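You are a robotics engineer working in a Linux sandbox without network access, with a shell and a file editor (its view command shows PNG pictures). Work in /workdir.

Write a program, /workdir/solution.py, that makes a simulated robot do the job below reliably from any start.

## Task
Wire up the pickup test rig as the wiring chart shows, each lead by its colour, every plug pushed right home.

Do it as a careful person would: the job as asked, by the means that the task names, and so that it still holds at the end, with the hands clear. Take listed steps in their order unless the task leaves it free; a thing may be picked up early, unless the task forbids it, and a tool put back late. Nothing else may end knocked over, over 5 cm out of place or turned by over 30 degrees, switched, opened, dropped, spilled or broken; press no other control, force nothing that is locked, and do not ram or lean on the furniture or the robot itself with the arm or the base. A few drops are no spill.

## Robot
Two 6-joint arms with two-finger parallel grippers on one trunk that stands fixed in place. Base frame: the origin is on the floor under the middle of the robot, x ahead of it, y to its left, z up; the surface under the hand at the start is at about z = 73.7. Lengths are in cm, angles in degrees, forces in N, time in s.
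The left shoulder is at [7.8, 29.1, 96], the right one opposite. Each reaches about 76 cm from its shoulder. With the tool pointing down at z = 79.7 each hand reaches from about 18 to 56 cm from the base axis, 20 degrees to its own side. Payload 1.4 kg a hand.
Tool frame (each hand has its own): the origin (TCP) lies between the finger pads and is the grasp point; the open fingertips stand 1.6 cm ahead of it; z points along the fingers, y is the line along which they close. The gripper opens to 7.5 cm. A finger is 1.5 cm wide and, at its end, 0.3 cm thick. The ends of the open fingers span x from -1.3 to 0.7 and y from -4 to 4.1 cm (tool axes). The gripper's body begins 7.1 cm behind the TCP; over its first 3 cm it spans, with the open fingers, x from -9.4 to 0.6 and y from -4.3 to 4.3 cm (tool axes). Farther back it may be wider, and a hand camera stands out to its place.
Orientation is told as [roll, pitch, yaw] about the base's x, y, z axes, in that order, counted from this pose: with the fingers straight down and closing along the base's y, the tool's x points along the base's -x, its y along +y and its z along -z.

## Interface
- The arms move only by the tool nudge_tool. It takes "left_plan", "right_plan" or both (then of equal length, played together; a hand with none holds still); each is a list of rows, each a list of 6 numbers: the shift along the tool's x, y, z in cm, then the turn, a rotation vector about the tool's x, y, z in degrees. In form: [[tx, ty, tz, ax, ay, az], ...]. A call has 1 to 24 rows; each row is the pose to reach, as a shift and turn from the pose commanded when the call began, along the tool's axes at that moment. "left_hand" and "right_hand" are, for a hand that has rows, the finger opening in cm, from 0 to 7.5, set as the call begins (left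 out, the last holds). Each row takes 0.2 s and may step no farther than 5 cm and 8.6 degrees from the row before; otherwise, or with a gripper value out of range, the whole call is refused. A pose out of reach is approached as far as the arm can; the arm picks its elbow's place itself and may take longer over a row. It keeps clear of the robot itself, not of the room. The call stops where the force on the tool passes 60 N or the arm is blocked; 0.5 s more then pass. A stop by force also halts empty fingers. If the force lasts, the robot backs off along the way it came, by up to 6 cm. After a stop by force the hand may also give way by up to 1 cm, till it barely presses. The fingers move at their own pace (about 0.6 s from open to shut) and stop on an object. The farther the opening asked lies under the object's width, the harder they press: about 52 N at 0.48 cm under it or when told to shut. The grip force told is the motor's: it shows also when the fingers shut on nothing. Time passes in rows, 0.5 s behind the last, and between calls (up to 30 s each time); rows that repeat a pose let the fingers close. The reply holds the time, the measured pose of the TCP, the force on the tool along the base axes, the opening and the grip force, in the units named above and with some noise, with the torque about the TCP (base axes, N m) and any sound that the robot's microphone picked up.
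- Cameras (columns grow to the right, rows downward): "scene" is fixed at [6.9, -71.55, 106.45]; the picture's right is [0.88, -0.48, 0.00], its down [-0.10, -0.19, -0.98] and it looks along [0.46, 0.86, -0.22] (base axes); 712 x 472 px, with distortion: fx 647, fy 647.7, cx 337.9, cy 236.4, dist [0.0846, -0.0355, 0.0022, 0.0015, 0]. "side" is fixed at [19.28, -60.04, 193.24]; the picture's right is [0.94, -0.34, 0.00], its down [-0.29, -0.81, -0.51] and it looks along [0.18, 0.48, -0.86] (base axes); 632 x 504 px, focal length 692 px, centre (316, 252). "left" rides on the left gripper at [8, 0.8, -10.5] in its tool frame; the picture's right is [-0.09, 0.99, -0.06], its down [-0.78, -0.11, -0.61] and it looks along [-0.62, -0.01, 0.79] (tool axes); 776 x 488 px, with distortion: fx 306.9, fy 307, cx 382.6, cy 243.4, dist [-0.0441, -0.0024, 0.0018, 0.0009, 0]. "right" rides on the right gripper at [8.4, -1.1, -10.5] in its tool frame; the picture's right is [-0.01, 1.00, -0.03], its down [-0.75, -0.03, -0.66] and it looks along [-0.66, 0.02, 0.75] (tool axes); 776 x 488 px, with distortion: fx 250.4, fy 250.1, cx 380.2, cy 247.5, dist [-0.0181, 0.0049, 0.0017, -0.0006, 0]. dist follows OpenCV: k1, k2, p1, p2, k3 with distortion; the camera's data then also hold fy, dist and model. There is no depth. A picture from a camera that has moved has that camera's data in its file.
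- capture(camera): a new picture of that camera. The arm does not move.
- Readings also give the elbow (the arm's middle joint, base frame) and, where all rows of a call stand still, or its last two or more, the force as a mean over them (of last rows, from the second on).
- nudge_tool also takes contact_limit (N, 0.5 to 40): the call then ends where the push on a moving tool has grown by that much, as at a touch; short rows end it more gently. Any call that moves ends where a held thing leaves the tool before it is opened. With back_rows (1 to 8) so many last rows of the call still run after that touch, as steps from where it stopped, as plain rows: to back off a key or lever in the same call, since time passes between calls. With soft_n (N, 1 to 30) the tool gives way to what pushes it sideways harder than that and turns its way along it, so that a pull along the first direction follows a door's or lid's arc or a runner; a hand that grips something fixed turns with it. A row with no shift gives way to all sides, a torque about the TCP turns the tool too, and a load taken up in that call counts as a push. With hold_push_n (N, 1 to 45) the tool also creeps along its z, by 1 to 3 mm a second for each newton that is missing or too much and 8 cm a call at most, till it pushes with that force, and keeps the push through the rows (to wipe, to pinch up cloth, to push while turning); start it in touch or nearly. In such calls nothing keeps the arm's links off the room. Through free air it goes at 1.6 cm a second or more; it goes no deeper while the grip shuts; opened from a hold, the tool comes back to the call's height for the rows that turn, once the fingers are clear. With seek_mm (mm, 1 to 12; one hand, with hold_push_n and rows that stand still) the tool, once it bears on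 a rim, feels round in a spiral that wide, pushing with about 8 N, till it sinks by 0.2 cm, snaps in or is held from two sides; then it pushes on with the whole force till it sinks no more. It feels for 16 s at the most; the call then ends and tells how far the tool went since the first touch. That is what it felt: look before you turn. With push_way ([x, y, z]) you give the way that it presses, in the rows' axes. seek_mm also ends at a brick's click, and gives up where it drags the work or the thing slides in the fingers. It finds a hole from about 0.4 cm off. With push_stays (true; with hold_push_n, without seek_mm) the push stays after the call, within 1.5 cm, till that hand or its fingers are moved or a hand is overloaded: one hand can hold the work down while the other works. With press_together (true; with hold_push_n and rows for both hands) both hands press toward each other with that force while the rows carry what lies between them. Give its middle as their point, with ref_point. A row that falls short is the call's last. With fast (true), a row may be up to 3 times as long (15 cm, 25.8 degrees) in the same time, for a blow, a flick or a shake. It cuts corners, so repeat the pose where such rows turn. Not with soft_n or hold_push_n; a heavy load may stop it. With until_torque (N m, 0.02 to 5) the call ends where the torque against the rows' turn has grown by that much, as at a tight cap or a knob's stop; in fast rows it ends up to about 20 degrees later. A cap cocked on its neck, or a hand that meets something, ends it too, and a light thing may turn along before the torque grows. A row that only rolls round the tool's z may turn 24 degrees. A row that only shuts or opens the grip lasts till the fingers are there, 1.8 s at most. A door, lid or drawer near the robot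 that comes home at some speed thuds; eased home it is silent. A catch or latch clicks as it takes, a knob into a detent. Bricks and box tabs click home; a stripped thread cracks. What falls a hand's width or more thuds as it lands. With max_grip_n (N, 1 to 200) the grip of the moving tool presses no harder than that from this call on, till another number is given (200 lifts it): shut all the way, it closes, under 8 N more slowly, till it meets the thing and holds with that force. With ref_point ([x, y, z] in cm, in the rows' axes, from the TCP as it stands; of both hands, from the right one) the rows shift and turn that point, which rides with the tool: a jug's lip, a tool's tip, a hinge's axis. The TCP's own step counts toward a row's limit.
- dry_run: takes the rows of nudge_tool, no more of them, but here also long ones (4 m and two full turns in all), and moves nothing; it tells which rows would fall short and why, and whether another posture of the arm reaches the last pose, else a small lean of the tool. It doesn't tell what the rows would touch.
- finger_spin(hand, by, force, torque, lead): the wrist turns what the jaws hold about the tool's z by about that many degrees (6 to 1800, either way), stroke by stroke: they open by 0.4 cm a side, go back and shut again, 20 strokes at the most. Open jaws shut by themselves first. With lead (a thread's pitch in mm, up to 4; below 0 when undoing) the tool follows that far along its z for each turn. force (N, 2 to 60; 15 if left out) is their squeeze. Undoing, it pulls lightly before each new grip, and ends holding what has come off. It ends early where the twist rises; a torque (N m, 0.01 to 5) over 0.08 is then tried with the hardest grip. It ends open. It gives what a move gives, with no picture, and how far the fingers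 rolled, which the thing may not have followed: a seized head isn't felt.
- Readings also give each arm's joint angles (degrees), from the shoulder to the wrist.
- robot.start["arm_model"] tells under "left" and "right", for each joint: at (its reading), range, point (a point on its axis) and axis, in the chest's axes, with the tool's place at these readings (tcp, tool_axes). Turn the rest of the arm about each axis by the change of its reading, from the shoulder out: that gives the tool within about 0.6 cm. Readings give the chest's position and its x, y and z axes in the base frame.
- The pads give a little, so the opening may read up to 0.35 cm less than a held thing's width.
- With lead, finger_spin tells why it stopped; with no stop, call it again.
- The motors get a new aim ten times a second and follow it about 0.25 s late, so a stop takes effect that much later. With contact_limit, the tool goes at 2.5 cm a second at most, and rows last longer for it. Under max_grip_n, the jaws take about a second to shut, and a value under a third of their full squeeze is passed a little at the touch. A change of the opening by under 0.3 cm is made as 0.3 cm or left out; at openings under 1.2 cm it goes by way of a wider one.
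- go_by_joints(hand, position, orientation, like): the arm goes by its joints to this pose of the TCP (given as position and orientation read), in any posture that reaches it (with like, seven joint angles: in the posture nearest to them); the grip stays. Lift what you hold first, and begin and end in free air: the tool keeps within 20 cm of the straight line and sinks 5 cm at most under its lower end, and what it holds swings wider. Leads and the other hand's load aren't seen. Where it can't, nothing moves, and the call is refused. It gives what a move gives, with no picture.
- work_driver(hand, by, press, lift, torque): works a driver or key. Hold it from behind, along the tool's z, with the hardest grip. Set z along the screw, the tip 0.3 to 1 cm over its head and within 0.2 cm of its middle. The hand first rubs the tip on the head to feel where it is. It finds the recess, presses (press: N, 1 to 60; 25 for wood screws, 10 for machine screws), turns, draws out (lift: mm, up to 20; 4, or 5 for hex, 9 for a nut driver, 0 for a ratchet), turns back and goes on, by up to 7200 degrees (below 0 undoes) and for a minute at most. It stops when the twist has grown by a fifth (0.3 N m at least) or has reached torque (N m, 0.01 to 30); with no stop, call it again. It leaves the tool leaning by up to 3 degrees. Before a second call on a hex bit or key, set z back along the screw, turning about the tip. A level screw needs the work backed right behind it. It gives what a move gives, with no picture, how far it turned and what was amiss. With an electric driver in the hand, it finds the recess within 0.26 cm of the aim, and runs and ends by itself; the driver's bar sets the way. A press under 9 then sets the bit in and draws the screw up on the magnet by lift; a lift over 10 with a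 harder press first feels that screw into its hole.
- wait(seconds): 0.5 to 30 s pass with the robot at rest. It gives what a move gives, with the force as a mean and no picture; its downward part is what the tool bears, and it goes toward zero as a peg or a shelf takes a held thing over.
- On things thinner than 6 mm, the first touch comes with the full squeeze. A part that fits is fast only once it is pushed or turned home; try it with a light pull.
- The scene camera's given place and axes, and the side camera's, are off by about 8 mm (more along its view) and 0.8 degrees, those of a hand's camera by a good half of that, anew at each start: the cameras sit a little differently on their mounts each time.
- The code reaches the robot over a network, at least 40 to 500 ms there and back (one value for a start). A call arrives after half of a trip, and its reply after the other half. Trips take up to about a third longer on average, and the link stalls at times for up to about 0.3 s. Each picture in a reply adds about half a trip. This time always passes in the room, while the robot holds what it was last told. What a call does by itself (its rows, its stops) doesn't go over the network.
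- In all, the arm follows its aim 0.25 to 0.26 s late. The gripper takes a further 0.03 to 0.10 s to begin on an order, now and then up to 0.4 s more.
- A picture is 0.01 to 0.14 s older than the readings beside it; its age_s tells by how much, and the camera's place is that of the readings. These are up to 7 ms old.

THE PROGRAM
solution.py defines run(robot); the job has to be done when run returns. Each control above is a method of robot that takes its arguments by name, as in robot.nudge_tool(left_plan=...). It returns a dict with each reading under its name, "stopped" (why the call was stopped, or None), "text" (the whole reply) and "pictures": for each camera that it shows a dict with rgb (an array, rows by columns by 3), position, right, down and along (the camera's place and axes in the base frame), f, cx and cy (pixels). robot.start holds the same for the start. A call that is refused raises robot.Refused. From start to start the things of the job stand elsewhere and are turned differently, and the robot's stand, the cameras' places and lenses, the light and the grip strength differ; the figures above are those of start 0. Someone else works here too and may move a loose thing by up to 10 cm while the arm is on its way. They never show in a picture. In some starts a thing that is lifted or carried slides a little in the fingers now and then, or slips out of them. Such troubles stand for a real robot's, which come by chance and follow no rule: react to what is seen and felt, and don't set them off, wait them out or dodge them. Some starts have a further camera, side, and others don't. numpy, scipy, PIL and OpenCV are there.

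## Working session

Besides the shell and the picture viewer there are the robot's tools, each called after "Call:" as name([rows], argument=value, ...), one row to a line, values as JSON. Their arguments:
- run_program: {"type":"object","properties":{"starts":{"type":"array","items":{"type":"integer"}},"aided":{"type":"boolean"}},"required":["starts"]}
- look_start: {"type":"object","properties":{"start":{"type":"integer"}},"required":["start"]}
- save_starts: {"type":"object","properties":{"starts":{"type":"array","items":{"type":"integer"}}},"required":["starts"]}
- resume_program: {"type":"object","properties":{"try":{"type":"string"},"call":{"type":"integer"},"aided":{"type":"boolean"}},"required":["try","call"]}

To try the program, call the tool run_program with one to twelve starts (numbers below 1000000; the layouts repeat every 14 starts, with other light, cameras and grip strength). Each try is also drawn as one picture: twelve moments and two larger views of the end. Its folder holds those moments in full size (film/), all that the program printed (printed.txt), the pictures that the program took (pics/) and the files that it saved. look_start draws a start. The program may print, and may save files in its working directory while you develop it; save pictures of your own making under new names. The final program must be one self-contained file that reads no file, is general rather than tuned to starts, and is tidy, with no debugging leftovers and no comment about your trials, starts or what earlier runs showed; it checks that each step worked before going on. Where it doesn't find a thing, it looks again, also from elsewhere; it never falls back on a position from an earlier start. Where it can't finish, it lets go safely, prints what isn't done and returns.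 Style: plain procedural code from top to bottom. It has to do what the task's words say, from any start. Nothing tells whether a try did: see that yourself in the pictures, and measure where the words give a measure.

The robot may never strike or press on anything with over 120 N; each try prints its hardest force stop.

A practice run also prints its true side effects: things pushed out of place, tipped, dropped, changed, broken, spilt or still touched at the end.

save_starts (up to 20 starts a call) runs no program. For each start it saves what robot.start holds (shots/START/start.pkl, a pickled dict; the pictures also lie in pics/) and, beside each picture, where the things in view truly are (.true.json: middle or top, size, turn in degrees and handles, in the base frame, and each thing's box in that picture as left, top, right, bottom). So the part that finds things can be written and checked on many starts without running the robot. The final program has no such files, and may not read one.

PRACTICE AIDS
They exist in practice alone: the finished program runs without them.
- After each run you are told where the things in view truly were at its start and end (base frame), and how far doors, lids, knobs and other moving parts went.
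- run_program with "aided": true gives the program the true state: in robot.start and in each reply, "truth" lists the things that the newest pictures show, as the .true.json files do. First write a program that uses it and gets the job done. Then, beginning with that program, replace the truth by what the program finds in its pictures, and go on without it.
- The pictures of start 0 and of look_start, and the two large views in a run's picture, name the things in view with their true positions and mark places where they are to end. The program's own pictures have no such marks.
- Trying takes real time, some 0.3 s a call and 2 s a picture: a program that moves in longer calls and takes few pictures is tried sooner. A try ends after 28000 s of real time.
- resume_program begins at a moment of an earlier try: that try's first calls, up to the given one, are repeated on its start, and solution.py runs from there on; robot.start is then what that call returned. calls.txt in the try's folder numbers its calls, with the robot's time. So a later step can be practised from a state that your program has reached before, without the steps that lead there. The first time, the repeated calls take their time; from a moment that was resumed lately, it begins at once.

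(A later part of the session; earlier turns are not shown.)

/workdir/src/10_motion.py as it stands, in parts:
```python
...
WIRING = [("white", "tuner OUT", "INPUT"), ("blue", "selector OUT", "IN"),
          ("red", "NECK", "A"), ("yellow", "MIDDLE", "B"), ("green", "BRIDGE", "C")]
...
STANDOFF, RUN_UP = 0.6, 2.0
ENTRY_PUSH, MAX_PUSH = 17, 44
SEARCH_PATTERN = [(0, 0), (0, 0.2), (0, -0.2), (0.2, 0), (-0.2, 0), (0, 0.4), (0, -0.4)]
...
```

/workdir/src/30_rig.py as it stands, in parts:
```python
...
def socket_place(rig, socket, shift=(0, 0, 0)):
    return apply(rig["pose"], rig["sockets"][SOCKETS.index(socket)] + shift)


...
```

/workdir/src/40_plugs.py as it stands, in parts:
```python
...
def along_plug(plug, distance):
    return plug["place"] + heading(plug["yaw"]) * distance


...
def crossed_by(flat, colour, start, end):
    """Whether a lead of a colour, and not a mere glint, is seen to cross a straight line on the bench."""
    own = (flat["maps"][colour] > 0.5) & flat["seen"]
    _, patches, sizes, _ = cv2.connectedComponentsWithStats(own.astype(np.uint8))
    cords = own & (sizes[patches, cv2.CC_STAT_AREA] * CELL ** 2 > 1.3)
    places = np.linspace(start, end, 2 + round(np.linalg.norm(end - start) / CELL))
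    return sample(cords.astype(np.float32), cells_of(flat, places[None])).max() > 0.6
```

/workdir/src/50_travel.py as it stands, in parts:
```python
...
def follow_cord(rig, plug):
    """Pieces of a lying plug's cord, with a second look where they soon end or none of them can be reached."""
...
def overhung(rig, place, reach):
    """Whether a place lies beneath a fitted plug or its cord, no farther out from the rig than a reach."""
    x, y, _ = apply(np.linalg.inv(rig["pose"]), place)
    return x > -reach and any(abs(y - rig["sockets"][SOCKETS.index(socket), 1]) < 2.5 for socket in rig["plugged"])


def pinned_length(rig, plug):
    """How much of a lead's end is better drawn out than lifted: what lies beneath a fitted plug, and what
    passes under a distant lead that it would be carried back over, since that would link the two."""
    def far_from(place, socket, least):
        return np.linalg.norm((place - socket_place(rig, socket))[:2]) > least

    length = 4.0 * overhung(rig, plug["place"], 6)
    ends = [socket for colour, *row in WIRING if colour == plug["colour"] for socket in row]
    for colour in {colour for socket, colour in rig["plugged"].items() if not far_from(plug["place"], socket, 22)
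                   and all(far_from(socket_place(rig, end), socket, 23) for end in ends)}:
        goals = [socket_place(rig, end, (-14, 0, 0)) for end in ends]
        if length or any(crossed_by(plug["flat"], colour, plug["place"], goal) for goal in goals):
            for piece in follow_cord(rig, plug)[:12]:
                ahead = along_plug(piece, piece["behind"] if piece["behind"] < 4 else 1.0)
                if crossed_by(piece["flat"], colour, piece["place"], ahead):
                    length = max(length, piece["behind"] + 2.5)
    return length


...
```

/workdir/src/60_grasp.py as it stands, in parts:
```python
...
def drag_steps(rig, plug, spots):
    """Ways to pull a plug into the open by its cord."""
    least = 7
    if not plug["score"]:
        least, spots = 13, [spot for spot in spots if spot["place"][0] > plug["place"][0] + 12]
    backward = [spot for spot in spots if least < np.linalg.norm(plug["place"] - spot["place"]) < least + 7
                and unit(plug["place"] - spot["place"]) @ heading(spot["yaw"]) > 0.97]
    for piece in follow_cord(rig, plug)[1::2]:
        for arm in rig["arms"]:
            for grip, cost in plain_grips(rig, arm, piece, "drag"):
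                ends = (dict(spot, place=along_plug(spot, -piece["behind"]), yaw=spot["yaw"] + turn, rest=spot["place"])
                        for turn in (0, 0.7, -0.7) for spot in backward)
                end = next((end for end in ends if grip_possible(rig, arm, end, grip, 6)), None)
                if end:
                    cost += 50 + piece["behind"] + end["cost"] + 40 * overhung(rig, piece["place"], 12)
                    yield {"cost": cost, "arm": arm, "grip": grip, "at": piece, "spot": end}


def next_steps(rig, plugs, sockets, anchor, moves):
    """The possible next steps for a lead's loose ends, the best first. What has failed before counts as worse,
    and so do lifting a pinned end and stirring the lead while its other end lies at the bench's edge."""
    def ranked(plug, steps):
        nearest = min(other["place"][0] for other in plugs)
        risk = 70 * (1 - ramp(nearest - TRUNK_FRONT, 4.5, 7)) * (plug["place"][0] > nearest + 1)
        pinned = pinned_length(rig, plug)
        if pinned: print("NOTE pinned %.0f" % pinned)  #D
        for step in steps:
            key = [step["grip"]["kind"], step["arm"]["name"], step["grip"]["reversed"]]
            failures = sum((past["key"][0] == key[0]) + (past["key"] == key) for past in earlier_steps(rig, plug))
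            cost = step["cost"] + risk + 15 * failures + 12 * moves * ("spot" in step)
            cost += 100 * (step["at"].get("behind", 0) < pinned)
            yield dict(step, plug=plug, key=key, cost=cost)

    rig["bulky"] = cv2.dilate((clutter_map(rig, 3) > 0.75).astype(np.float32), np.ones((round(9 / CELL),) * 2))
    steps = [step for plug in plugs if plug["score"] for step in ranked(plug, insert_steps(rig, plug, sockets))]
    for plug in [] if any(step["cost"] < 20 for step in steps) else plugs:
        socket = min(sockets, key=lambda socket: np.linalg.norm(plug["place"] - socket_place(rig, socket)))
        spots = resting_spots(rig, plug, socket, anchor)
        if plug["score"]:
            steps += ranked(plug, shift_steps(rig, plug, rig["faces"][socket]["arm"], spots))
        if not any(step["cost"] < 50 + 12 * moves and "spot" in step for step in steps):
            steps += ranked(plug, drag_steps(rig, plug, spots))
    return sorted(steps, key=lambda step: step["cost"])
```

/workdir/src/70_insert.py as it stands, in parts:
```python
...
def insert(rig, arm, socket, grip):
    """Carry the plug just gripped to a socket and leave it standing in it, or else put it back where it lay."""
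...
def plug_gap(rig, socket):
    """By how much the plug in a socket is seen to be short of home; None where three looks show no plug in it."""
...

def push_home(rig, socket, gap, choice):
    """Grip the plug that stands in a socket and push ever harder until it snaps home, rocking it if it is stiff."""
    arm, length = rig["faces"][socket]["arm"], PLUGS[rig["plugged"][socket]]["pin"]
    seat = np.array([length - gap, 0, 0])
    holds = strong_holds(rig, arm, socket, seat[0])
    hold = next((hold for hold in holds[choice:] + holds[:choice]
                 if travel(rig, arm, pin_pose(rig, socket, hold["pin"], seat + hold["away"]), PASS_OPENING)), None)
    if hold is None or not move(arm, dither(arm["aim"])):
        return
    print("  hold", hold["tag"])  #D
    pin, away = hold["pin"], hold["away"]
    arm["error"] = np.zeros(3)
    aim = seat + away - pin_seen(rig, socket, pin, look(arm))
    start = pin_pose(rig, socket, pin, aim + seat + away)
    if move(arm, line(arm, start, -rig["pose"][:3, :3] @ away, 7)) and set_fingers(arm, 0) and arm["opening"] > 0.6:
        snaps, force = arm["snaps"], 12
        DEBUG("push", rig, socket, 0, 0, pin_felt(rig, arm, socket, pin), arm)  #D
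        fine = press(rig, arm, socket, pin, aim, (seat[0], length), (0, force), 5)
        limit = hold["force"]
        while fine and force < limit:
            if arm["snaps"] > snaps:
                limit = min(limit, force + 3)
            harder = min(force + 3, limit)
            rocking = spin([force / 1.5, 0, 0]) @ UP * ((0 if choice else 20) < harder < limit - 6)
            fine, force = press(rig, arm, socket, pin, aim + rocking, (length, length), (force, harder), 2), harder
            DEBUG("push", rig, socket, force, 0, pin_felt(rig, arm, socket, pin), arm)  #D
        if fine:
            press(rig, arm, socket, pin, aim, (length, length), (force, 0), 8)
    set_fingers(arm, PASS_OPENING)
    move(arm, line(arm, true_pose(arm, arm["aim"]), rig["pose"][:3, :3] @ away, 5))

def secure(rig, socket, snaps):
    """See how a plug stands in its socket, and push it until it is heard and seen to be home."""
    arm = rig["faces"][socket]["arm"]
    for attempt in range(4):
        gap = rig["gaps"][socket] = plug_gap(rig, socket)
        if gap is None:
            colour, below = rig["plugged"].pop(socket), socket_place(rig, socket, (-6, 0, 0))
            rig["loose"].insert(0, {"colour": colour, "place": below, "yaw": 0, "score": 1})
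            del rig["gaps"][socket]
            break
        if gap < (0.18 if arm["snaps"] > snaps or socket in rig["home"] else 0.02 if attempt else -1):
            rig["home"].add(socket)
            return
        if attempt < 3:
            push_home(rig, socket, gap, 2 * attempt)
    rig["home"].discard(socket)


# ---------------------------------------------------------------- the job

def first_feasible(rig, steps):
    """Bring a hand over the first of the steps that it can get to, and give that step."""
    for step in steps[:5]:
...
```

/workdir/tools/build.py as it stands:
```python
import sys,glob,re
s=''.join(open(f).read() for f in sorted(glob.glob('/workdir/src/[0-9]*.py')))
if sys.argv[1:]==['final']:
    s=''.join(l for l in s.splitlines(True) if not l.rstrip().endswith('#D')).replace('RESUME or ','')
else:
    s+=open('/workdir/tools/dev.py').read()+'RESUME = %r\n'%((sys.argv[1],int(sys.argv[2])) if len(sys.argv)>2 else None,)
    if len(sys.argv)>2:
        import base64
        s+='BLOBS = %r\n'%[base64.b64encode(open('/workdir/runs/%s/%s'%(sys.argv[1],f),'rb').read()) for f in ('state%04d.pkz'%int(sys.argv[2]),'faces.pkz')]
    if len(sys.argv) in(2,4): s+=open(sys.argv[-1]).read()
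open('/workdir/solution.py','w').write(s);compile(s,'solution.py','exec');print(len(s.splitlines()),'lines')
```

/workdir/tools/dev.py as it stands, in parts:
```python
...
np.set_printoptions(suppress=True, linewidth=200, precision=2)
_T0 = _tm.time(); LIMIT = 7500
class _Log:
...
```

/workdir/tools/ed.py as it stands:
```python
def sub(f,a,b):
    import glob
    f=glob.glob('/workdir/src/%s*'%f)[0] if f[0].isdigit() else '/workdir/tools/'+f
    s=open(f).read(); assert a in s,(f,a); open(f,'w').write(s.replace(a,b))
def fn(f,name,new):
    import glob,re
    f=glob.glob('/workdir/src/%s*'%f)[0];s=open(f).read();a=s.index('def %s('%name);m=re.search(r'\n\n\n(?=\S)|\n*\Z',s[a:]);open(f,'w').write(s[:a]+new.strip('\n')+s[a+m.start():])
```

```bash
cd /workdir && python3 - <<'E'
exec(open('/workdir/tools/ed.py').read())
fn('70','secure','''def secure(rig, socket, snaps):
    """See how a plug stands in its socket, and push it until it is heard and seen to be home.
    Without a snap it passes only where it is seen hard against the socket after two full pushes."""
    arm = rig["faces"][socket]["arm"]
    for attempt in range(5):
        gap = rig["gaps"][socket] = plug_gap(rig, socket)
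        if gap is None:
            colour, below = rig["plugged"].pop(socket), socket_place(rig, socket, (-6, 0, 0))
            rig["loose"].insert(0, {"colour": colour, "place": below, "yaw": 0, "score": 1})
            rig["home"].discard(socket)
            del rig["gaps"][socket]
            return
        if gap > LOOSE_GAP:
            snaps = arm["snaps"]
            rig["home"].discard(socket)
        heard, tight = arm["snaps"] > snaps, gap < TIGHT_GAP
        if socket in rig["home"] or (heard and (tight or attempt > 0)) or (tight and attempt > 1):
            rig["home"].add(socket)
            return
        if attempt < 4:
            push_home(rig, socket, gap, 2 * attempt, snaps)
''')
sub('70','def push_home(rig, socket, gap, choice):','def push_home(rig, socket, gap, choice, snaps):')
sub('70','''        snaps, force = arm["snaps"], 12
''','''        force, limit = 12, hold["force"]
''')
sub('70','''        limit = hold["force"]
        while''','''        while''')
sub('70','limit = min(limit, force + 3)','limit = min(limit, max(force + 6, FIRM_PUSH))')
sub('10','ENTRY_PUSH, MAX_PUSH = 17, 44','''ENTRY_PUSH, FIRM_PUSH, MAX_PUSH = 17, 27, 44
TIGHT_GAP, LOOSE_GAP = -0.08, 0.08''')
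fn('50','pinned_length','''def pinned_length(rig, plug):
    """How much of a lead's end has to be drawn out rather than lifted, because it passes under a distant lead
    and would be carried back over it, which links the two."""
    def far_from(place, socket, least):
        return np.linalg.norm((place - socket_place(rig, socket))[:2]) > least

    length, ends = 0, [socket for colour, *row in WIRING if colour == plug["colour"] for socket in row]
    for colour in {colour for socket, colour in rig["plugged"].items() if not far_from(plug["place"], socket, 22)
                   and all(far_from(socket_place(rig, end), socket, 23) for end in ends)}:
        if overhung(rig, plug["place"], 6) or any(
                crossed_by(plug["flat"], colour, plug["place"], socket_place(rig, end, (-14, 0, 0))) for end in ends):
            for piece in follow_cord(rig, plug)[:12]:
                ahead = along_plug(piece, piece["behind"] if piece["behind"] < 4 else 1.0)
                if crossed_by(piece["flat"], colour, piece["place"], ahead):
                    length = max(length, piece["behind"] + 2.5)
    return length
''')
sub('60',''' + 40 * overhung(rig, piece["place"], 12)''','')
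sub('60','''            cost += 100 * (step["at"].get("behind", 0) < pinned)
''','''            behind = step["at"].get("behind", 0)
            cost += 100 * (behind < pinned) + 45 * overhung(rig, step["at"]["place"], 12 if behind else 6)
''')
sub('60','''    """The possible next steps for a lead's loose ends, the best first. What has failed before counts as worse,
    and so do lifting a pinned end and stirring the lead while its other end lies at the bench's edge."""''','''    """The possible next steps for a lead's loose ends, the best first. These count as worse: what has failed before,
    lifting a pinned end, gripping under a fitted plug, and stirring a lead whose other end is at the bench's edge."""''')
E
sed -n '/^def push_home/,/^def secure/p' src/70_insert.py; grep -c snap runs/029_start100/calls.txt; grep -n -A12 "('green', 1) #811" runs/036_start57/dbg.txt | cut -c1-170;  grep -A75 "('green', 1) #811" runs/036_start57/dbg.txt | grep -E "tip \[-0|pin|sway|push 17" | cut -c1-150
```

```text
def push_home(rig, socket, gap, choice, snaps):
    """Grip the plug that stands in a socket and push ever harder until it snaps home, rocking it if it is stiff."""
    arm, length = rig["faces"][socket]["arm"], PLUGS[rig["plugged"][socket]]["pin"]
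    seat = np.array([length - gap, 0, 0])
    holds = strong_holds(rig, arm, socket, seat[0])
    hold = next((hold for hold in holds[choice:] + holds[:choice]
                 if travel(rig, arm, pin_pose(rig, socket, hold["pin"], seat + hold["away"]), PASS_OPENING)), None)
    if hold is None or not move(arm, dither(arm["aim"])):
        return
    print("  hold", hold["tag"])  #D
    pin, away = hold["pin"], hold["away"]
    arm["error"] = np.zeros(3)
    aim = seat + away - pin_seen(rig, socket, pin, look(arm))
    start = pin_pose(rig, socket, pin, aim + seat + away)
    if move(arm, line(arm, start, -rig["pose"][:3, :3] @ away, 7)) and set_fingers(arm, 0) and arm["opening"] > 0.6:
        force, limit = 12, hold["force"]
        DEBUG("push", rig, socket, 0, 0, pin_felt(rig, arm, socket, pin), arm)  #D
        fine = press(rig, arm, socket, pin, aim, (seat[0], length), (0, force), 5)
        while fine and force < limit:
            if arm["snaps"] > snaps:
                limit = min(limit, max(force + 6, FIRM_PUSH))
            harder = min(force + 3, limit)
            rocking = spin([force / 1.5, 0, 0]) @ UP * ((0 if choice else 20) < harder < limit - 6)
            fine, force = press(rig, arm, socket, pin, aim + rocking, (length, length), (force, harder), 2), harder
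            DEBUG("push", rig, socket, force, 0, pin_felt(rig, arm, socket, pin), arm)  #D
        if fine:
            press(rig, arm, socket, pin, aim, (length, length), (force, 0), 8)
    set_fingers(arm, PASS_OPENING)
    move(arm, line(arm, true_pose(arm, arm["aim"]), rig["pose"][:3, :3] @ away, 5))


def secure(rig, socket, snaps):
0
426:== step ('green', 1) #811 t 1195.2 cpu 56
427-  seen green [32.75  3.42 75.07] -47 s0.76 #817
428-  seen green [36.08 -9.25 75.07] 108 s0.83 #822
429-  seen green [32.77  4.29 75.07] -38 s0.46 #822
430-  room 0.00
431-  room 0.14
432- plan left [32.75  3.42 75.07] tilt 35 rev 0 ->  C cost 6 cpu 57
433-  seen green [33.2   2.88 75.07] -46 s0.53 #828
434-  grip {'tilt': 35.0, 'reversed': 0.0, 'roll': 0.0, 'radius': 0.55, 'aside': 0.0, 'along': -0.55, 'opening': 2.5, 'crowding': 0.1} TRUE [32.9, 3.3, 75.6] 117 102
435-    down 0.1 [-0.06  0.15  0.43] [-4.   4.   9.8]
436-    down 0.6 [-0.1   0.12  0.38] [-6.9  8.6 19.3]
437-  width 0.99
438-  pin #844 tip [-0.03  0.    0.48] pitch 11.0 (1.44, 0.85) TRUE [43.0, 2.2, 78.5] 162 100
  pin #844 tip [-0.03  0.    0.48] pitch 11.0 (1.44, 0.85) TRUE [43.0, 2.2, 78.5] 162 100
   tip [-0.82 -0.2   0.05] (20, 31) err [-0.11 -0.   -0.07] #846 TRUE [44.8, 1.7, 79.2] 176 90
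   tip [-0.61 -0.02  0.01] (19, 31) err [-0.12  0.01 -0.08] #848 TRUE [45.0, 1.8, 79.2] 177 90
    push 17 reached 0.89 [1.41 0.24 0.22] [-18.9   1.9   1.5] 0.99 TRUE [46.5, 1.8, 79.3] 177 89
    sway 2.17
  pin #869 tip [-0.03  0.    0.47] pitch 10.7 (1.42, 0.85) TRUE [43.0, 2.1, 78.5] 162 100
   tip [-0.71 -0.04  0.34] (20, 31) err [-0.11 -0.02 -0.05] #871 TRUE [44.9, 1.8, 79.5] 176 91
   tip [-0.62 -0.03  0.23] (20, 31) err [-0.09 -0.   -0.05] #873 TRUE [45.0, 1.8, 79.4] 176 91
    push 17 reached 0.91 [1.43 0.2  0.39] [-18.    1.1  -0.3] 0.99 TRUE [46.5, 1.8, 79.4] 177 90
    sway 2.14
  pin #894 tip [-0.03  0.    0.48] pitch 11.0 (1.42, 0.84) TRUE [43.1, 2.2, 78.5] 162 100
   tip [-0.78 -0.24 -0.06] (20, 31) err [-0.12 -0.   -0.08] #896 TRUE [44.9, 1.6, 79.1] 176 90
   tip [-0.61 -0.06 -0.23] (19, 31) err [-0.12  0.01 -0.07] #898 TRUE [45.0, 1.8, 78.9] 176 91
    push 17 reached 1.41 [ 1.93  0.25 -0.12] [-20.    1.7  -2.6] 0.99 TRUE [47.0, 1.8, 78.8] 176 90
    sway 0.37
```

```bash
cd /workdir && python3 tools/build.py && sed -i 's/LIMIT = 7500/LIMIT = 6000/' solution.py
```

```text
1772 lines
```

Call:
run_program(starts=[51,52,65,72,78,88,89,83], aided=true)

```text
start 51: the program ran to its end; ended at 1652 s after 1230 calls; force stops 0; side effects: none; picture: runs/037_start51/film.png
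truly, at the start (base frame, cm): red lead middle [29.2, 52.6, 74.3]; red jack plug middle [27.5, 44.6, 73.9], turned 145.0 degrees; red jack plug middle [19.9, 45.1, 73.9], turned 155.0 degrees; yellow lead middle [41.1, -16.2, 73.6]; yellow jack plug middle [30.7, -6.7, 73.9], turned 38.0 degrees; yellow jack plug middle [33.9, -4.3, 73.9], turned 38.0 degrees; green lead middle [22.4, -9.5, 73.8]; green jack plug middle [25.9, 9.1, 73.9], turned -179.0 degrees; green jack plug middle [24.8, 4.9, 73.9], turned -64.0 degrees; blue lead middle [32.2, 31.4, 74.0]; blue jack plug middle [20.4, 30.9, 74.0], turned 85.0 degrees; blue jack plug middle [22.6, 38.9, 74.0], turned 50.0 degrees; white lead middle [38.8, 29.4, 74.0]; white jack plug middle [26.9, 25.7, 74.0], turned 97.0 degrees; white jack plug middle [27.7, 31.9, 74.0], turned 92.0 degrees; cream pickup box middle [26.9, 64.8, 75.0], turned -37.0 degrees
truly, at the end (base frame, cm): red lead middle [39.6, 21.7, 75.6]; red jack plug middle [47.0, 16.6, 77.5], turned -88.0 degrees; red jack plug middle [46.9, 28.7, 77.5], turned -89.0 degrees; yellow lead middle [37.0, 21.7, 74.9]; yellow jack plug middle [47.0, 12.0, 77.5], turned -90.0 degrees; yellow jack plug middle [47.0, 34.6, 77.5], turned -26.0 degrees; green lead middle [33.8, 23.2, 74.7]; green jack plug middle [47.0, 7.3, 77.5], turned -88.0 degrees; green jack plug middle [47.0, 40.6, 77.5], turned -87.0 degrees; blue lead middle [43.0, -2.0, 75.5]; blue jack plug middle [47.5, -8.6, 77.5], turned -90.0 degrees; blue jack plug middle [47.5, 1.4, 77.5], turned 91.0 degrees; white lead middle [40.9, -16.6, 75.8]; white jack plug middle [47.5, -14.0, 77.5], turned -90.0 degrees; white jack plug middle [47.5, -24.3, 77.5], turned 88.0 degrees; cream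 pickup box middle [26.9, 64.8, 75.0], turned -37.0 degrees
All ten plugs are home.; real 2167 s, cpu 79 s, calls 1231;

start 52: the program ran to its end; ended at 1685 s after 968 calls; force stops 0; side effects: none; picture: runs/037_start52/film.png
truly, at the start (base frame, cm): red lead middle [40.5, 18.2, 73.8]; red jack plug middle [30.6, 16.1, 73.9], turned 91.0 degrees; red jack plug middle [30.6, 20.1, 73.9], turned 92.0 degrees; yellow lead middle [29.5, -26.8, 73.7]; yellow jack plug middle [32.8, -13.2, 73.9], turned -22.0 degrees; yellow jack plug middle [36.5, -14.7, 73.9], turned -22.0 degrees; green lead middle [26.4, -48.6, 73.4]; green jack plug middle [27.8, -31.1, 74.0], turned -106.0 degrees; green jack plug middle [31.8, -31.0, 73.9], turned 173.0 degrees; blue lead middle [47.9, 25.4, 74.0]; blue jack plug middle [46.1, 25.3, 74.1], turned 19.0 degrees; blue jack plug middle [34.7, 33.6, 74.1], turned 41.0 degrees; white lead middle [50.7, 7.3, 74.7]; white jack plug middle [39.6, 13.4, 74.1], turned -124.0 degrees; white jack plug middle [41.9, 10.1, 74.1], turned 76.0 degrees; cream pickup box middle [38.1, 48.4, 75.2], turned -64.0 degrees
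truly, at the end (base frame, cm): red lead middle [52.3, 4.5, 75.9]; red jack plug middle [53.4, -0.4, 77.6], turned -93.0 degrees; red jack plug middle [54.3, 11.5, 77.5], turned -88.0 degrees; yellow lead middle [42.0, 5.4, 74.7]; yellow jack plug middle [54.8, 17.5, 77.6], turned -94.0 degrees; yellow jack plug middle [53.1, -5.1, 77.6], turned -94.0 degrees; green lead middle [40.5, 5.6, 74.8]; green jack plug middle [52.7, -9.8, 77.6], turned -93.0 degrees; green jack plug middle [55.3, 23.5, 77.6], turned -94.0 degrees; blue lead middle [45.3, -18.1, 75.4]; blue jack plug middle [52.0, -25.7, 77.6], turned -95.0 degrees; blue jack plug middle [52.8, -15.7, 77.6], turned 83.0 degrees; white lead middle [43.1, -32.9, 75.2]; white jack plug middle [50.8, -41.4, 77.6], turned -95.0 degrees; white jack plug middle [51.6, -31.1, 77.6], turned 85.0 degrees; cream pickup box middle [38.1, 48.4, 75.2], turned -64.0 degrees
All ten plugs are home.; real 2128 s, cpu 59 s, calls 969;

start 65: the program ran to its end; ended at 1718 s after 1069 calls; force stops 0; side effects: none; picture: runs/037_start65/film.png
truly, at the start (base frame, cm): red lead middle [29.1, 52.5, 74.3]; red jack plug middle [27.4, 44.5, 73.9], turned 146.0 degrees; red jack plug middle [19.9, 45.1, 73.9], turned 155.0 degrees; yellow lead middle [41.1, -16.2, 73.6]; yellow jack plug middle [30.7, -6.7, 73.9], turned 38.0 degrees; yellow jack plug middle [33.9, -4.3, 73.9], turned 38.0 degrees; green lead middle [22.4, -9.5, 73.8]; green jack plug middle [25.9, 9.1, 73.9], turned -179.0 degrees; green jack plug middle [24.8, 4.9, 73.9], turned -64.0 degrees; blue lead middle [32.3, 31.5, 74.1]; blue jack plug middle [20.6, 30.9, 74.0], turned 86.0 degrees; blue jack plug middle [22.5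, 38.9, 74.0], turned 51.0 degrees; white lead middle [38.8, 29.5, 74.1]; white jack plug middle [27.0, 25.9, 74.0], turned 100.0 degrees; white jack plug middle [27.7, 31.9, 74.0], turned 93.0 degrees; cream pickup box middle [26.9, 64.8, 75.0], turned -37.0 degrees
truly, at the end (base frame, cm): red lead middle [39.6, 21.7, 75.6]; red jack plug middle [47.0, 16.7, 77.6], turned -90.0 degrees; red jack plug middle [46.9, 28.7, 77.5], turned -89.0 degrees; yellow lead middle [35.0, 21.6, 74.7]; yellow jack plug middle [47.0, 34.7, 77.5], turned -90.0 degrees; yellow jack plug middle [47.0, 12.0, 77.5], turned -90.0 degrees; green lead middle [35.1, 23.7, 75.2]; green jack plug middle [47.0, 7.3, 77.5], turned -90.0 degrees; green jack plug middle [47.0, 40.6, 77.5], turned -89.0 degrees; blue lead middle [44.6, -4.5, 75.5]; blue jack plug middle [47.5, -8.6, 77.5], turned -90.0 degrees; blue jack plug middle [47.5, 1.4, 77.5], turned -90.0 degrees; white lead middle [42.2, -16.3, 76.9]; white jack plug middle [47.5, -14.0, 77.5], turned -90.0 degrees; white jack plug middle [47.5, -24.3, 77.5], turned -86.0 degrees; cream pickup box middle [26.9, 64.8, 75.0], turned -37.0 degrees
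All ten plugs are home.; real 2387 s, cpu 69 s, calls 1066;

start 72: the program ran to its end; ended at 1464 s after 1096 calls; force stops 0; side effects: none; picture: runs/037_start72/film.png
truly, at the start (base frame, cm): red lead middle [39.1, 48.5, 75.3]; red jack plug middle [29.0, 43.9, 75.0], turned 97.0 degrees; red jack plug middle [29.9, 52.1, 75.0], turned 98.0 degrees; yellow lead middle [32.9, -3.3, 74.8]; yellow jack plug middle [20.7, 3.9, 75.0], turned 40.0 degrees; yellow jack plug middle [23.7, 6.5, 75.0], turned 45.0 degrees; green lead middle [27.9, -26.3, 74.9]; green jack plug middle [26.7, -12.6, 75.0], turned 43.0 degrees; green jack plug middle [26.1, -9.9, 75.0], turned -129.0 degrees; blue lead middle [30.9, 43.2, 75.1]; blue jack plug middle [18.3, 40.4, 75.2], turned 93.0 degrees; blue jack plug middle [21.1, 49.6, 75.2], turned 74.0 degrees; white lead middle [39.1, 23.9, 75.1]; white jack plug middle [28.0, 27.9, 75.2], turned 64.0 degrees; white jack plug middle [31.4, 33.1, 75.2], turned 41.0 degrees; cream pickup box middle [23.4, 65.7, 76.1], turned -84.0 degrees
truly, at the end (base frame, cm): red lead middle [43.8, 25.8, 77.0]; red jack plug middle [46.6, 21.7, 78.6], turned -84.0 degrees; red jack plug middle [45.7, 33.6, 78.7], turned -85.0 degrees; yellow lead middle [36.0, 27.2, 75.7]; yellow jack plug middle [47.0, 17.0, 78.7], turned -85.0 degrees; yellow jack plug middle [45.2, 39.6, 78.7], turned -85.0 degrees; green lead middle [36.1, 23.1, 75.7]; green jack plug middle [47.3, 12.3, 78.7], turned -85.0 degrees; green jack plug middle [44.7, 45.6, 78.6], turned 81.0 degrees; blue lead middle [39.4, 3.4, 76.4]; blue jack plug middle [48.3, 6.5, 78.7], turned -85.0 degrees; blue jack plug middle [49.1, -3.5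, 78.7], turned -85.0 degrees; white lead middle [43.1, -12.2, 76.8]; white jack plug middle [50.3, -19.1, 78.7], turned 95.0 degrees; white jack plug middle [49.5, -8.9, 78.7], turned -85.0 degrees; cream pickup box middle [23.4, 65.7, 76.1], turned -84.0 degrees
All ten plugs are home.; real 2018 s, cpu 63 s, calls 1097;

start 78: the program ran to its end; ended at 1674 s after 1173 calls; force stops 0; side effects: none; picture: runs/037_start78/film.png
truly, at the start (base frame, cm): red lead middle [36.4, 53.8, 75.4]; red jack plug middle [27.5, 50.2, 75.3], turned 97.0 degrees; red jack plug middle [26.3, 52.7, 75.3], turned 99.0 degrees; yellow lead middle [39.6, -4.0, 75.0]; yellow jack plug middle [29.6, 6.2, 75.3], turned 30.0 degrees; yellow jack plug middle [33.1, 8.1, 75.3], turned 34.0 degrees; green lead middle [27.2, -4.5, 75.0]; green jack plug middle [19.6, 12.0, 75.3], turned -138.0 degrees; green jack plug middle [18.8, 6.7, 75.3], turned -26.0 degrees; blue lead middle [35.2, 39.8, 76.2]; blue jack plug middle [31.3, 42.3, 75.5], turned -80.0 degrees; blue jack plug middle [24.0, 46.1, 75.4], turned -155.0 degrees; white lead middle [34.8, 26.1, 75.4]; white jack plug middle [23.2, 23.8, 75.4], turned 90.0 degrees; white jack plug middle [23.6, 31.4, 75.4], turned 77.0 degrees
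truly, at the end (base frame, cm): red lead middle [41.8, 24.5, 77.4]; red jack plug middle [48.0, 19.2, 78.9], turned -94.0 degrees; red jack plug middle [49.1, 31.1, 78.9], turned -95.0 degrees; yellow lead middle [38.1, 25.7, 76.2]; yellow jack plug middle [47.6, 14.5, 78.9], turned -95.0 degrees; yellow jack plug middle [49.6, 37.1, 78.9], turned -86.0 degrees; green lead middle [33.9, 23.8, 75.8]; green jack plug middle [50.1, 43.1, 78.9], turned -92.0 degrees; green jack plug middle [47.2, 9.8, 78.9], turned -90.0 degrees; blue lead middle [40.6, -1.7, 77.0]; blue jack plug middle [46.4, -6.1, 78.9], turned -95.0 degrees; blue jack plug middle [47.2, 3.9, 78.9], turned 81.0 degrees; white lead middle [41.0, -19.2, 76.9]; white jack plug middle [45.0, -21.7, 78.9], turned -95.0 degrees; white jack plug middle [45.9, -11.4, 78.9], turned -95.0 degrees; cream pickup box middle [32.1, 66.5, 76.4], turned -68.0 degrees
All ten plugs are home.; real 2168 s, cpu 67 s, calls 1174;

start 88: the program ran to its end; ended at 2036 s after 1223 calls; force stops 0; side effects: none; picture: runs/037_start88/film.png
truly, at the start (base frame, cm): red lead middle [35.7, 37.8, 74.8]; red jack plug middle [26.1, 37.3, 74.5], turned 73.0 degrees; red jack plug middle [26.3, 40.4, 74.5], turned 108.0 degrees; yellow lead middle [28.6, -29.6, 74.3]; yellow jack plug middle [22.2, -19.6, 74.5], turned -93.0 degrees; yellow jack plug middle [27.7, -15.4, 74.5], turned 23.0 degrees; green lead middle [28.9, -17.6, 74.3]; green jack plug middle [23.2, -2.5, 74.5], turned 18.0 degrees; green jack plug middle [29.4, 2.6, 74.5], turned 19.0 degrees; blue lead middle [34.7, 28.3, 74.4]; blue jack plug middle [24.6, 29.1, 74.6], turned 38.0 degrees; blue jack plug middle [24.0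, 34.7, 74.6], turned 82.0 degrees; white lead middle [36.3, 23.9, 74.5]; white jack plug middle [27.5, 16.3, 74.6], turned 123.0 degrees; white jack plug middle [25.3, 19.6, 74.6], turned 123.0 degrees; cream pickup box middle [30.6, 55.6, 75.7], turned -112.0 degrees
truly, at the end (base frame, cm): red lead middle [38.0, 14.7, 75.9]; red jack plug middle [45.1, 7.6, 78.1], turned -95.0 degrees; red jack plug middle [46.3, 19.6, 78.1], turned -94.0 degrees; yellow lead middle [37.9, 12.6, 75.8]; yellow jack plug middle [44.7, 2.9, 78.1], turned -96.0 degrees; yellow jack plug middle [46.9, 25.5, 78.1], turned 85.0 degrees; green lead middle [32.9, 14.9, 75.0]; green jack plug middle [44.2, -1.7, 78.1], turned -95.0 degrees; green jack plug middle [47.4, 31.5, 78.1], turned -88.0 degrees; blue lead middle [37.6, -15.3, 76.9]; blue jack plug middle [43.2, -17.6, 78.1], turned -95.0 degrees; blue jack plug middle [44.2, -7.7, 78.2], turned -96.0 degrees; white lead middle [35.4, -22.3, 76.4]; white jack plug middle [42.7, -23.0, 78.1], turned 82.0 degrees; white jack plug middle [41.7, -33.2, 78.1], turned 84.0 degrees; cream pickup box middle [30.6, 55.6, 75.7], turned -112.0 degrees
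All ten plugs are home.; real 2634 s, cpu 78 s, calls 1224;

start 89: the program ran to its end; ended at 2019 s after 1122 calls; force stops 0; side effects: none; picture: runs/037_start89/film.png
truly, at the start (base frame, cm): red lead middle [36.9, 32.7, 75.4]; red jack plug middle [25.8, 34.2, 75.5], turned 79.0 degrees; red jack plug middle [29.1, 35.6, 75.4], turned 85.0 degrees; yellow lead middle [33.9, -34.7, 75.2]; yellow jack plug middle [40.3, -22.2, 75.4], turned -39.0 degrees; yellow jack plug middle [43.4, -24.7, 75.4], turned -36.0 degrees; green lead middle [29.1, -20.9, 75.1]; green jack plug middle [29.3, -2.9, 75.4], turned -2.0 degrees; green jack plug middle [36.5, -5.9, 75.4], turned -72.0 degrees; blue lead middle [37.2, 22.5, 75.5]; blue jack plug middle [24.4, 22.0, 75.6], turned 89.0 degrees; blue jack plug middle [27.7, 27.2, 75.6], turned 74.0 degrees; white lead middle [42.2, 5.5, 75.4]; white jack plug middle [29.8, 6.0, 75.6], turned 69.0 degrees; white jack plug middle [34.3, 15.7, 75.6], turned 51.0 degrees
truly, at the end (base frame, cm): red lead middle [44.0, 8.7, 76.9]; red jack plug middle [51.5, 1.9, 79.1], turned -95.0 degrees; red jack plug middle [52.5, 13.8, 79.0], turned -93.0 degrees; yellow lead middle [44.7, 11.1, 77.7]; yellow jack plug middle [51.0, -2.8, 79.1], turned 106.0 degrees; yellow jack plug middle [53.1, 19.8, 79.0], turned -101.0 degrees; green lead middle [36.9, 7.2, 76.0]; green jack plug middle [53.6, 25.8, 79.1], turned -92.0 degrees; green jack plug middle [50.6, -7.5, 79.1], turned 11.0 degrees; blue lead middle [46.7, -16.3, 77.8]; blue jack plug middle [49.7, -23.4, 79.1], turned 85.0 degrees; blue jack plug middle [50.6, -13.4, 79.1], turned -94.0 degrees; white lead middle [43.7, -29.7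, 76.9]; white jack plug middle [48.3, -39.0, 79.1], turned 85.0 degrees; white jack plug middle [49.2, -28.8, 79.1], turned -95.0 degrees; cream pickup box middle [37.0, 50.7, 76.7], turned -125.0 degrees
All ten plugs are home.; real 2518 s, cpu 68 s, calls 1123;

start 83: the program ran to its end; ended at 1462 s after 1015 calls; force stops 0; side effects: none; picture: runs/037_start83/film.png
truly, at the start (base frame, cm): red lead middle [40.3, 52.7, 74.0]; red jack plug middle [34.6, 51.3, 73.8], turned 134.0 degrees; red jack plug middle [29.3, 51.4, 73.8], turned 70.0 degrees; yellow lead middle [25.3, -19.2, 73.6]; yellow jack plug middle [20.7, -9.7, 73.8], turned 22.0 degrees; yellow jack plug middle [34.3, -4.1, 73.8], turned -36.0 degrees; green lead middle [28.5, -16.0, 73.6]; green jack plug middle [23.0, 1.4, 73.8], turned 13.0 degrees; green jack plug middle [26.9, 2.2, 73.8], turned 13.0 degrees; blue lead middle [32.5, 44.0, 73.7]; blue jack plug middle [21.1, 42.0, 74.0], turned 94.0 degrees; blue jack plug middle [20.8, 46.0, 74.0], turned 93.0 degrees; white lead middle [39.6, 35.7, 74.1]; white jack plug middle [28.0, 29.1, 74.0], turned 104.0 degrees; white jack plug middle [28.9, 38.2, 74.0], turned 103.0 degrees
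truly, at the end (base frame, cm): red lead middle [43.1, 26.9, 75.8]; red jack plug middle [45.1, 35.1, 77.5], turned -87.0 degrees; red jack plug middle [45.8, 23.1, 77.5], turned 124.0 degrees; yellow lead middle [39.9, 23.5, 76.4]; yellow jack plug middle [46.0, 18.5, 77.5], turned -86.0 degrees; yellow jack plug middle [44.8, 41.1, 77.5], turned -85.0 degrees; green lead middle [38.1, 26.8, 75.4]; green jack plug middle [46.3, 13.8, 77.5], turned 93.0 degrees; green jack plug middle [44.4, 47.1, 77.5], turned 92.0 degrees; blue lead middle [38.7, 2.7, 76.6]; blue jack plug middle [47.7, -2.1, 77.5], turned 93.0 degrees; white lead middle [42.4, -9.9, 74.9]; white jack plug middle [48.6, -17.8, 77.4], turned 92.0 degrees; white jack plug middle [48.0, -7.5, 77.5], turned 91.0 degrees; cream pickup box middle [23.2, 70.3, 75.1], turned -33.0 degrees; teal pickup box middle [36.9, 69.7, 75.1], turned -135.0 degrees
All ten plugs are home.; real 2100 s, cpu 59 s, calls 1016;
```

```bash
cd /workdir; for f in runs/037*/dbg.txt; do echo -n "$(echo $f | sed 's/.*start//;s/.dbg.txt//'):$(grep -c 'HEARD.*snap' $f) "; done; echo; python3 tools/steps.py -o 037 | cut -c1-200
```

```text
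51:10 52:10 65:10 72:10 78:10 83:10 88:10 89:10 
037_start51 23 steps SURVEY:
  b 0 #342 l(20,31)t0r1>DRAG9,28,10,120 w0.16
  g 3 #1050 r(17,20)t-28r1>DRAG4,34,6,150 w0.0
037_start52 18 steps SURVEY:
037_start65 25 steps SURVEY:
  b 0 #253 l(20,31)t0r1>DRAG7,29,13,120 w0.18
  b 3 #349 l(34,2)t35r0>selector,OUT SHORT
  b 4 #359 SETTLEREF l(34,2)t35r0>selector,OUT settle SHORT
  b 5 #371 SETTLEREF SHORT SETTLEREF SHORT SETTLEREF l(34,2)t0r0>36,7,15 settle w1.26
  b 6 #398 l(37,7)t35r0>selector,OUT w1.22 p-0/0 snap13 g-0.14(1.5)
  r 1 #467 l(34,30)t35r0>NECK w0.96 p-7/-6 snap17 g-0.06(1.6) h45,55,35 LEFT settle g-0.02(1.4)
  g 3 #862 l(33,40)t35r0>BRIDGE w0.93 p-3/0 BACK p-3/0 BACK p-4/-1 BACK p-2/1 BACK p3/6 BACK p3/6 snap16 g-0.18(1.4)
037_start72 22 steps SURVEY:
037_start78 26 steps SURVEY:
  b 2 #470 r(26,18)t15r0>36,7,-45 SHORT
  b 3 #482 settle l(26,18)t-15r1>38,19,45 w1.3
037_start83 22 steps SURVEY:
  r 3 #558 l(37,23)t0r1>30,16,-120 w0.0
  r 5 #597 l(38,15)t35r0>A w0.99 p-6/-7 BACK p-5/-4 snap12 g-0.14(1.3)
037_start88 28 steps SURVEY:
  w 3 #226 r(26,8)t0r0>29,-31,-75 SHORT
  w 4 #239 settle r(26,8)t0r1>33,-19,-60 w1.25
  w 6 #296 r(24,-14)t0r0>36,-7,75 w1.27
  w 7 #317 r(36,-8)t35r0>INPUT w1.25 p1/1 s0.30 g0.46(1.4) h52,-55,36 snap15 g-0.14(1.5)
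  y 6 #946 l(34,3)t0r0>38,28,15 w0.98 UP
  y 7 #976 l(37,28)t35r0>B w0.96 p0/1 snap14 g-0.14(1.4)
037_start89 22 steps SURVEY:
  w 2 #208 r(39,-18)t0r0>41,-36,-90 w1.37
  y 0 #725 NOTE pinned 7 r(42,-26)t0r0>DRAG8,33,-6,-60 w0.23
```

```bash
cd /workdir && sed -n "/('blue', 3) #349/,/('blue', 6)/p" runs/037_start65/dbg.txt | cut -c1-260; grep -A12 "hold (45, 55, 35)" runs/037_start65/dbg.txt | head -14 | cut -c1-170; sed -n "/('green', 3) #862/,/check/p" runs/037_start65/dbg.txt | grep -E "pin #|tip \[-0|push 1[0-2]|back" | cut -c1-140
```

```text
== step ('blue', 3) #349 t 548.1 cpu 34
  seen blue [34.36  1.85 74.  ] -16 s0.83 #352
  room 0.03
 plan left [34.36  1.85 74.  ] tilt 35 rev 0 ->  selector OUT cost 3 cpu 34
  seen blue [33.78  1.88 74.  ] -16 s0.95 #356
  grip {'tilt': 35.0, 'reversed': 0.0, 'roll': 0.0, 'radius': 0.7, 'aside': 0.0, 'along': -0.9, 'opening': 2.8, 'crowding': 0.09} TRUE [34.4, 1.2, 74.0] -16 90
SHORT left None ["left hand out of reach, approached as far as the arm can: row 1 (row 1: the arm would meet the robot's body; short by 0.5 cm and 0.0 degrees)"]
SHORT left None ["left hand out of reach, approached as far as the arm can: row 2 (row 2: the arm would meet the robot's body; short by 1.3 cm and 0.0 degrees)"]

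== step ('blue', 4) #359 t 561.9 cpu 34
  SETTLE refused
  DRY left hand would fall short: row 1, 2, 3, 4 (row 1: the arm would meet the robot's body; short by 1.0 cm and 0.0 degrees; another posture of the arm reaches the last pose)
  seen blue [34.48  1.85 74.  ] -17 s0.85 #363
  room 0.01
 plan left [34.48  1.85 74.  ] tilt 35 rev 0 ->  selector OUT cost 33 cpu 35
  settled [ 0.1  -0.04 -0.06  0.3   0.05  0.1 ] None
  seen blue [33.81  1.85 74.  ] -17 s0.95 #368
  grip {'tilt': 35.0, 'reversed': 0.0, 'roll': 0.0, 'radius': 0.7, 'aside': 0.0, 'along': -0.9, 'opening': 2.8, 'crowding': 0.14} TRUE [34.4, 1.2, 74.0] -16 90
SHORT left None ["left hand out of reach, approached as far as the arm can: row 1 (row 1: the arm would meet the robot's body; short by 0.3 cm and 0.0 degrees)"]
SHORT left None ["left hand out of reach, approached as far as the arm can: row 2 (row 2: the arm would meet the robot's body; short by 0.6 cm and 0.0 degrees)"]

== step ('blue', 5) #371 t 578.5 cpu 35
  SETTLE refused
SHORT left None ["left hand out of reach, approached as far as the arm can: row 1 (row 1: the arm would meet the robot's body; short by 3.6 cm and 0.0 degrees)"]
  SETTLE refused
SHORT left None ["left hand out of reach, approached as far as the arm can: row 1 (row 1: the arm would meet the robot's body; short by 2.5 cm and 0.0 degrees)"]
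  SETTLE refused
  DRY left hand would fall short: row 1, 2, 3, 4 (row 1: the arm would meet the robot's body; short by 0.7 cm and 0.0 degrees; another posture of the arm reaches the last pose)
  seen blue [33.54  2.09 74.  ] -16 s0.80 #379
  room 0.06
 plan left [33.54  2.09 74.  ] tilt 0 rev 0 ->  (array([36.5,  7.5]), 15) cost 35 cpu 36
  settled [ 0.06  0.1  -0.06  0.05  0.05  0.05] None
  seen blue [33.68  1.91 74.  ] -17 s0.82 #384
  grip {'tilt': 0.0, 'reversed': 0.0, 'roll': 0.0, 'radius': 0.7, 'aside': 0.0, 'along': 0.0, 'opening': 2.8, 'crowding': 0.06} TRUE [34.4, 1.2, 74.0] -16 90
    down 0.1 [-0.19  0.16  0.24] [-0.5 -0.4  5.3]
    down 0.6 [-0.22  0.12  0.2 ] [-1.3  2.2  6.1]
  width 1.26
  carried 1.26 [-0.3 -0.1 -0.6]

== step ('blue', 6) #398 t 614.2 cpu 36
  hold (45, 55, 35)
   tip [-0.25 -2.83  1.9 ] (33, 42) err [-0.13 -0.12  0.02] #516 TRUE [47.0, 28.7, 77.5] 3 91
SHORT left stopped in row 4 (left hand): the held thing left the tool; the commanded pose is now the measured one []
  settled [-0.08 -0.08 -0.06  0.24 -0.06 -0.11] None
  gap NECK -0.02 [1.43 0.87] (41, 42) #524 TRUE [46.9, 28.7, 77.5] 1 91

== step ('red', 2) #524 t 825.3 cpu 42
  seen red [26.27 38.16 73.85] 175 s0.89 #527
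  room 0.00
 plan left [26.27 38.16 73.85] tilt -15 rev 1 ->  (array([33.5, 18. ]), -90) cost 23 cpu 43
  seen red [26.32 38.2  73.85] 174 s0.90 #531
  grip {'tilt': -15.0, 'reversed': 1.0, 'roll': 0.0, 'radius': 0.55, 'aside': 0.0, 'along': 0.0, 'opening': 2.5, 'crowding': 0.0} TRUE [26.3, 37.7, 73.9] 174 91
    down 0.1 [-0.21 -0.02  0.37] [0.4 0.3 6.5]
  pin #886 tip [-0.17  0.    0.04] pitch -2.8 (1.5, 0.55) TRUE [43.5, 40.5, 77.2] 0 90
   tip [-0.78  0.14  0.13] (34, 38) err [-0.26  0.24  0.08] #888 TRUE [45.7, 40.7, 77.3] 5 94
   tip [-0.94  0.04 -0.34] (33, 38) err [-0.25  0.31  0.07] #890 TRUE [45.6, 40.6, 76.9] 5 93
   tip [-0.62  0.08  0.14] (34, 38) err [-0.26  0.31  0.12] #892 TRUE [45.9, 40.6, 77.4] 5 93
   tip [-0.58  0.07  0.13] (33, 38) err [-0.23  0.28  0.13] #894 TRUE [45.9, 40.6, 77.4] 5 93
   tip [-0.58  0.09  0.12] (34, 38) err [-0.25  0.3   0.14] #896 TRUE [45.9, 40.6, 77.4] 5 94
    push 10 reached -0.30 [ 0.02 -0.23  0.11] [-15.8  -0.3   4.7] 0.96 TRUE [46.1, 40.6, 77.2] 10 98
    back [-2.26 -0.04 -0.06]
  pin #913 tip [-0.17  0.    0.06] pitch -3.1 (1.52, 0.56) TRUE [43.4, 40.5, 77.2] 1 90
   tip [-0.86  0.16  0.32] (32, 38) err [-0.21  0.26  0.09] #915 TRUE [45.6, 40.7, 77.5] 5 94
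   tip [-0.66  0.09  0.11] (33, 38) err [-0.28  0.29  0.09] #917 TRUE [45.8, 40.6, 77.3] 5 94
   tip [-0.71  0.05  0.14] (33, 38) err [-0.24  0.29  0.08] #919 TRUE [45.8, 40.6, 77.4] 5 93
    push 10 reached -0.12 [ 0.21 -0.23  0.27] [-14.4  -0.7   4.1] 0.96 TRUE [46.3, 40.6, 77.3] 6 95
    back [-2.1  -0.01  0.12]
  pin #936 tip [-0.25  0.    0.04] pitch -4.0 (1.5, 0.57) TRUE [43.5, 40.5, 77.3] -1 89
   tip [-0.55  0.11  0.1 ] (32, 38) err [-0.27  0.32  0.14] #942 TRUE [46.0, 40.6, 77.4] 5 93
   tip [-0.85  0.06 -0.02] (33, 38) err [-0.27  0.34  0.17] #944 TRUE [45.7, 40.6, 77.3] 5 94
    push 10 reached -0.96 [-0.63 -0.52 -1.73] [-13.8  -0.7   1.3] 0.96 TRUE [45.6, 40.3, 75.4] 1 90
    back [-2.29 -0.03 -0.48]
  pin #963 tip [-0.13  0.    0.12] pitch -2.1 (1.54, 0.59) TRUE [43.4, 40.5, 77.2] 1 91
   tip [-0.87  0.38 -0.01] (32, 38) err [-0.26  0.29  0.1 ] #965 TRUE [45.6, 40.9, 77.2] 5 93
   tip [-0.75  0.13  0.05] (33, 38) err [-0.27  0.29  0.12] #967 TRUE [45.7, 40.7, 77.3] 4 94
   tip [-0.79  0.15  0.01] (33, 38) err [-0.27  0.31  0.14] #969 TRUE [45.7, 40.7, 77.3] 4 93
    push 10 reached -0.22 [ 0.1  -0.23 -0.1 ] [-14.9  -0.6   5.6] 0.96 TRUE [46.1, 40.6, 77.1] 12 101
    back [-1.97  0.28 -0.02]
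  pin #986 tip [-0.   0.   0.4] pitch 3.1 (1.55, 0.6) TRUE [43.3, 40.5, 77.4] 7 96
   tip [-0.89 -0.09  0.06] (32, 38) err [-0.22  0.26  0.15] #988 TRUE [45.3, 40.5, 77.3] 5 94
   tip [-0.57 -0.18  0.09] (34, 38) err [-0.19  0.23  0.13] #990 TRUE [45.5, 40.4, 77.3] 4 94
   tip [-0.56 -0.15 -0.03] (32, 38) err [-0.21  0.25  0.12] #992 TRUE [45.6, 40.4, 77.2] 5 94
    push 10 reached -0.49 [-0.17 -0.55 -0.41] [-11.4  -1.1   1. ] 0.96 TRUE [45.6, 40.3, 76.6] 2 91
    back [-2.92 -0.23 -0.3 ]
  pin #1009 tip [-0.    0.    0.43] pitch 3.4 (1.56, 0.63) TRUE [43.3, 40.5, 77.4] 6 96
   tip [-0.85  0.24  0.57] (33, 38) err [-0.23  0.26  0.15] #1011 TRUE [45.3, 40.8, 77.8] 4 94
   tip [-0.52 -0.07  0.31] (34, 38) err [-0.14  0.24  0.06] #1013 TRUE [45.6, 40.5, 77.6] 4 93
   tip [-0.54 -0.04  0.44] (34, 38) err [-0.19  0.19  0.14] #1015 TRUE [45.6, 40.5, 77.7] 4 93
    push 12 reached 0.53 [ 0.9  -0.32  0.49] [-13.1  -0.2   2.4] 0.96 TRUE [46.6, 40.6, 77.4] 3 93
```

```bash
cd /workdir && python3 tools/build.py final && python3 tools/lint.py; awk 'length>120{print FILENAME": "FNR": "length}' solution.py; grep -n -E "DEBUG|RESUME|#D|truth|open\(|print\(" solution.py; python3 -c "import ast;ast.parse(open('solution.py').read())" && OMP_NUM_THREADS=1 python3 -c "import solution" && diff <(cat exp/final_029.py) solution.py | grep -c '^>' ; grep -n "#" solution.py | cut -c1-130
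```

```text
1653 lines
unused top ['run']
once ['stride', '_hand', 'fy', '_position', 'down', 'position', 'arm_model', 'cx', 'tcp', '_gripper_width', 'axis', 'snap', 'rows', 'range', 'tool_axes', 'rest', '_force', 'point', 'cy', '_orientation']
prints ['    print("Not done: " + ", ".join(missing) if missing else "All ten plugs are home.")']
blank runs 0 []
1653:    print("Not done: " + ", ".join(missing) if missing else "All ten plugs are home.")
88
13:# The rig: its sockets from left to right, the rows of its chart, and its leads.
26:# The robot: its shape, how its joints give, and how far its arms and cameras may be off.
44:# Pictures and the map of the bench.
49:# Gripping and pushing.
59:# ---------------------------------------------------------------- geometry
105:# ---------------------------------------------------------------- arms
253:# ---------------------------------------------------------------- hand cameras
341:# ---------------------------------------------------------------- the rig
342:# The rig's frame lies in the row of sockets: x into the boxes, y to the left, z up.
522:# ---------------------------------------------------------------- seeing plugs
705:# ---------------------------------------------------------------- getting about
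822:# ---------------------------------------------------------------- looking round
1001:# ---------------------------------------------------------------- taking hold of plugs
1150:# ---------------------------------------------------------------- planning
1275:# ---------------------------------------------------------------- a plug in the fingers
1276:# A pin frame lies at the tip of a held plug, x along the pin and z up; it is told in the tool's frame.
1316:            # A raised rear end made the plug seem to lie farther ahead than it did.
1351:# ---------------------------------------------------------------- plugging in
1573:# ---------------------------------------------------------------- the job
```

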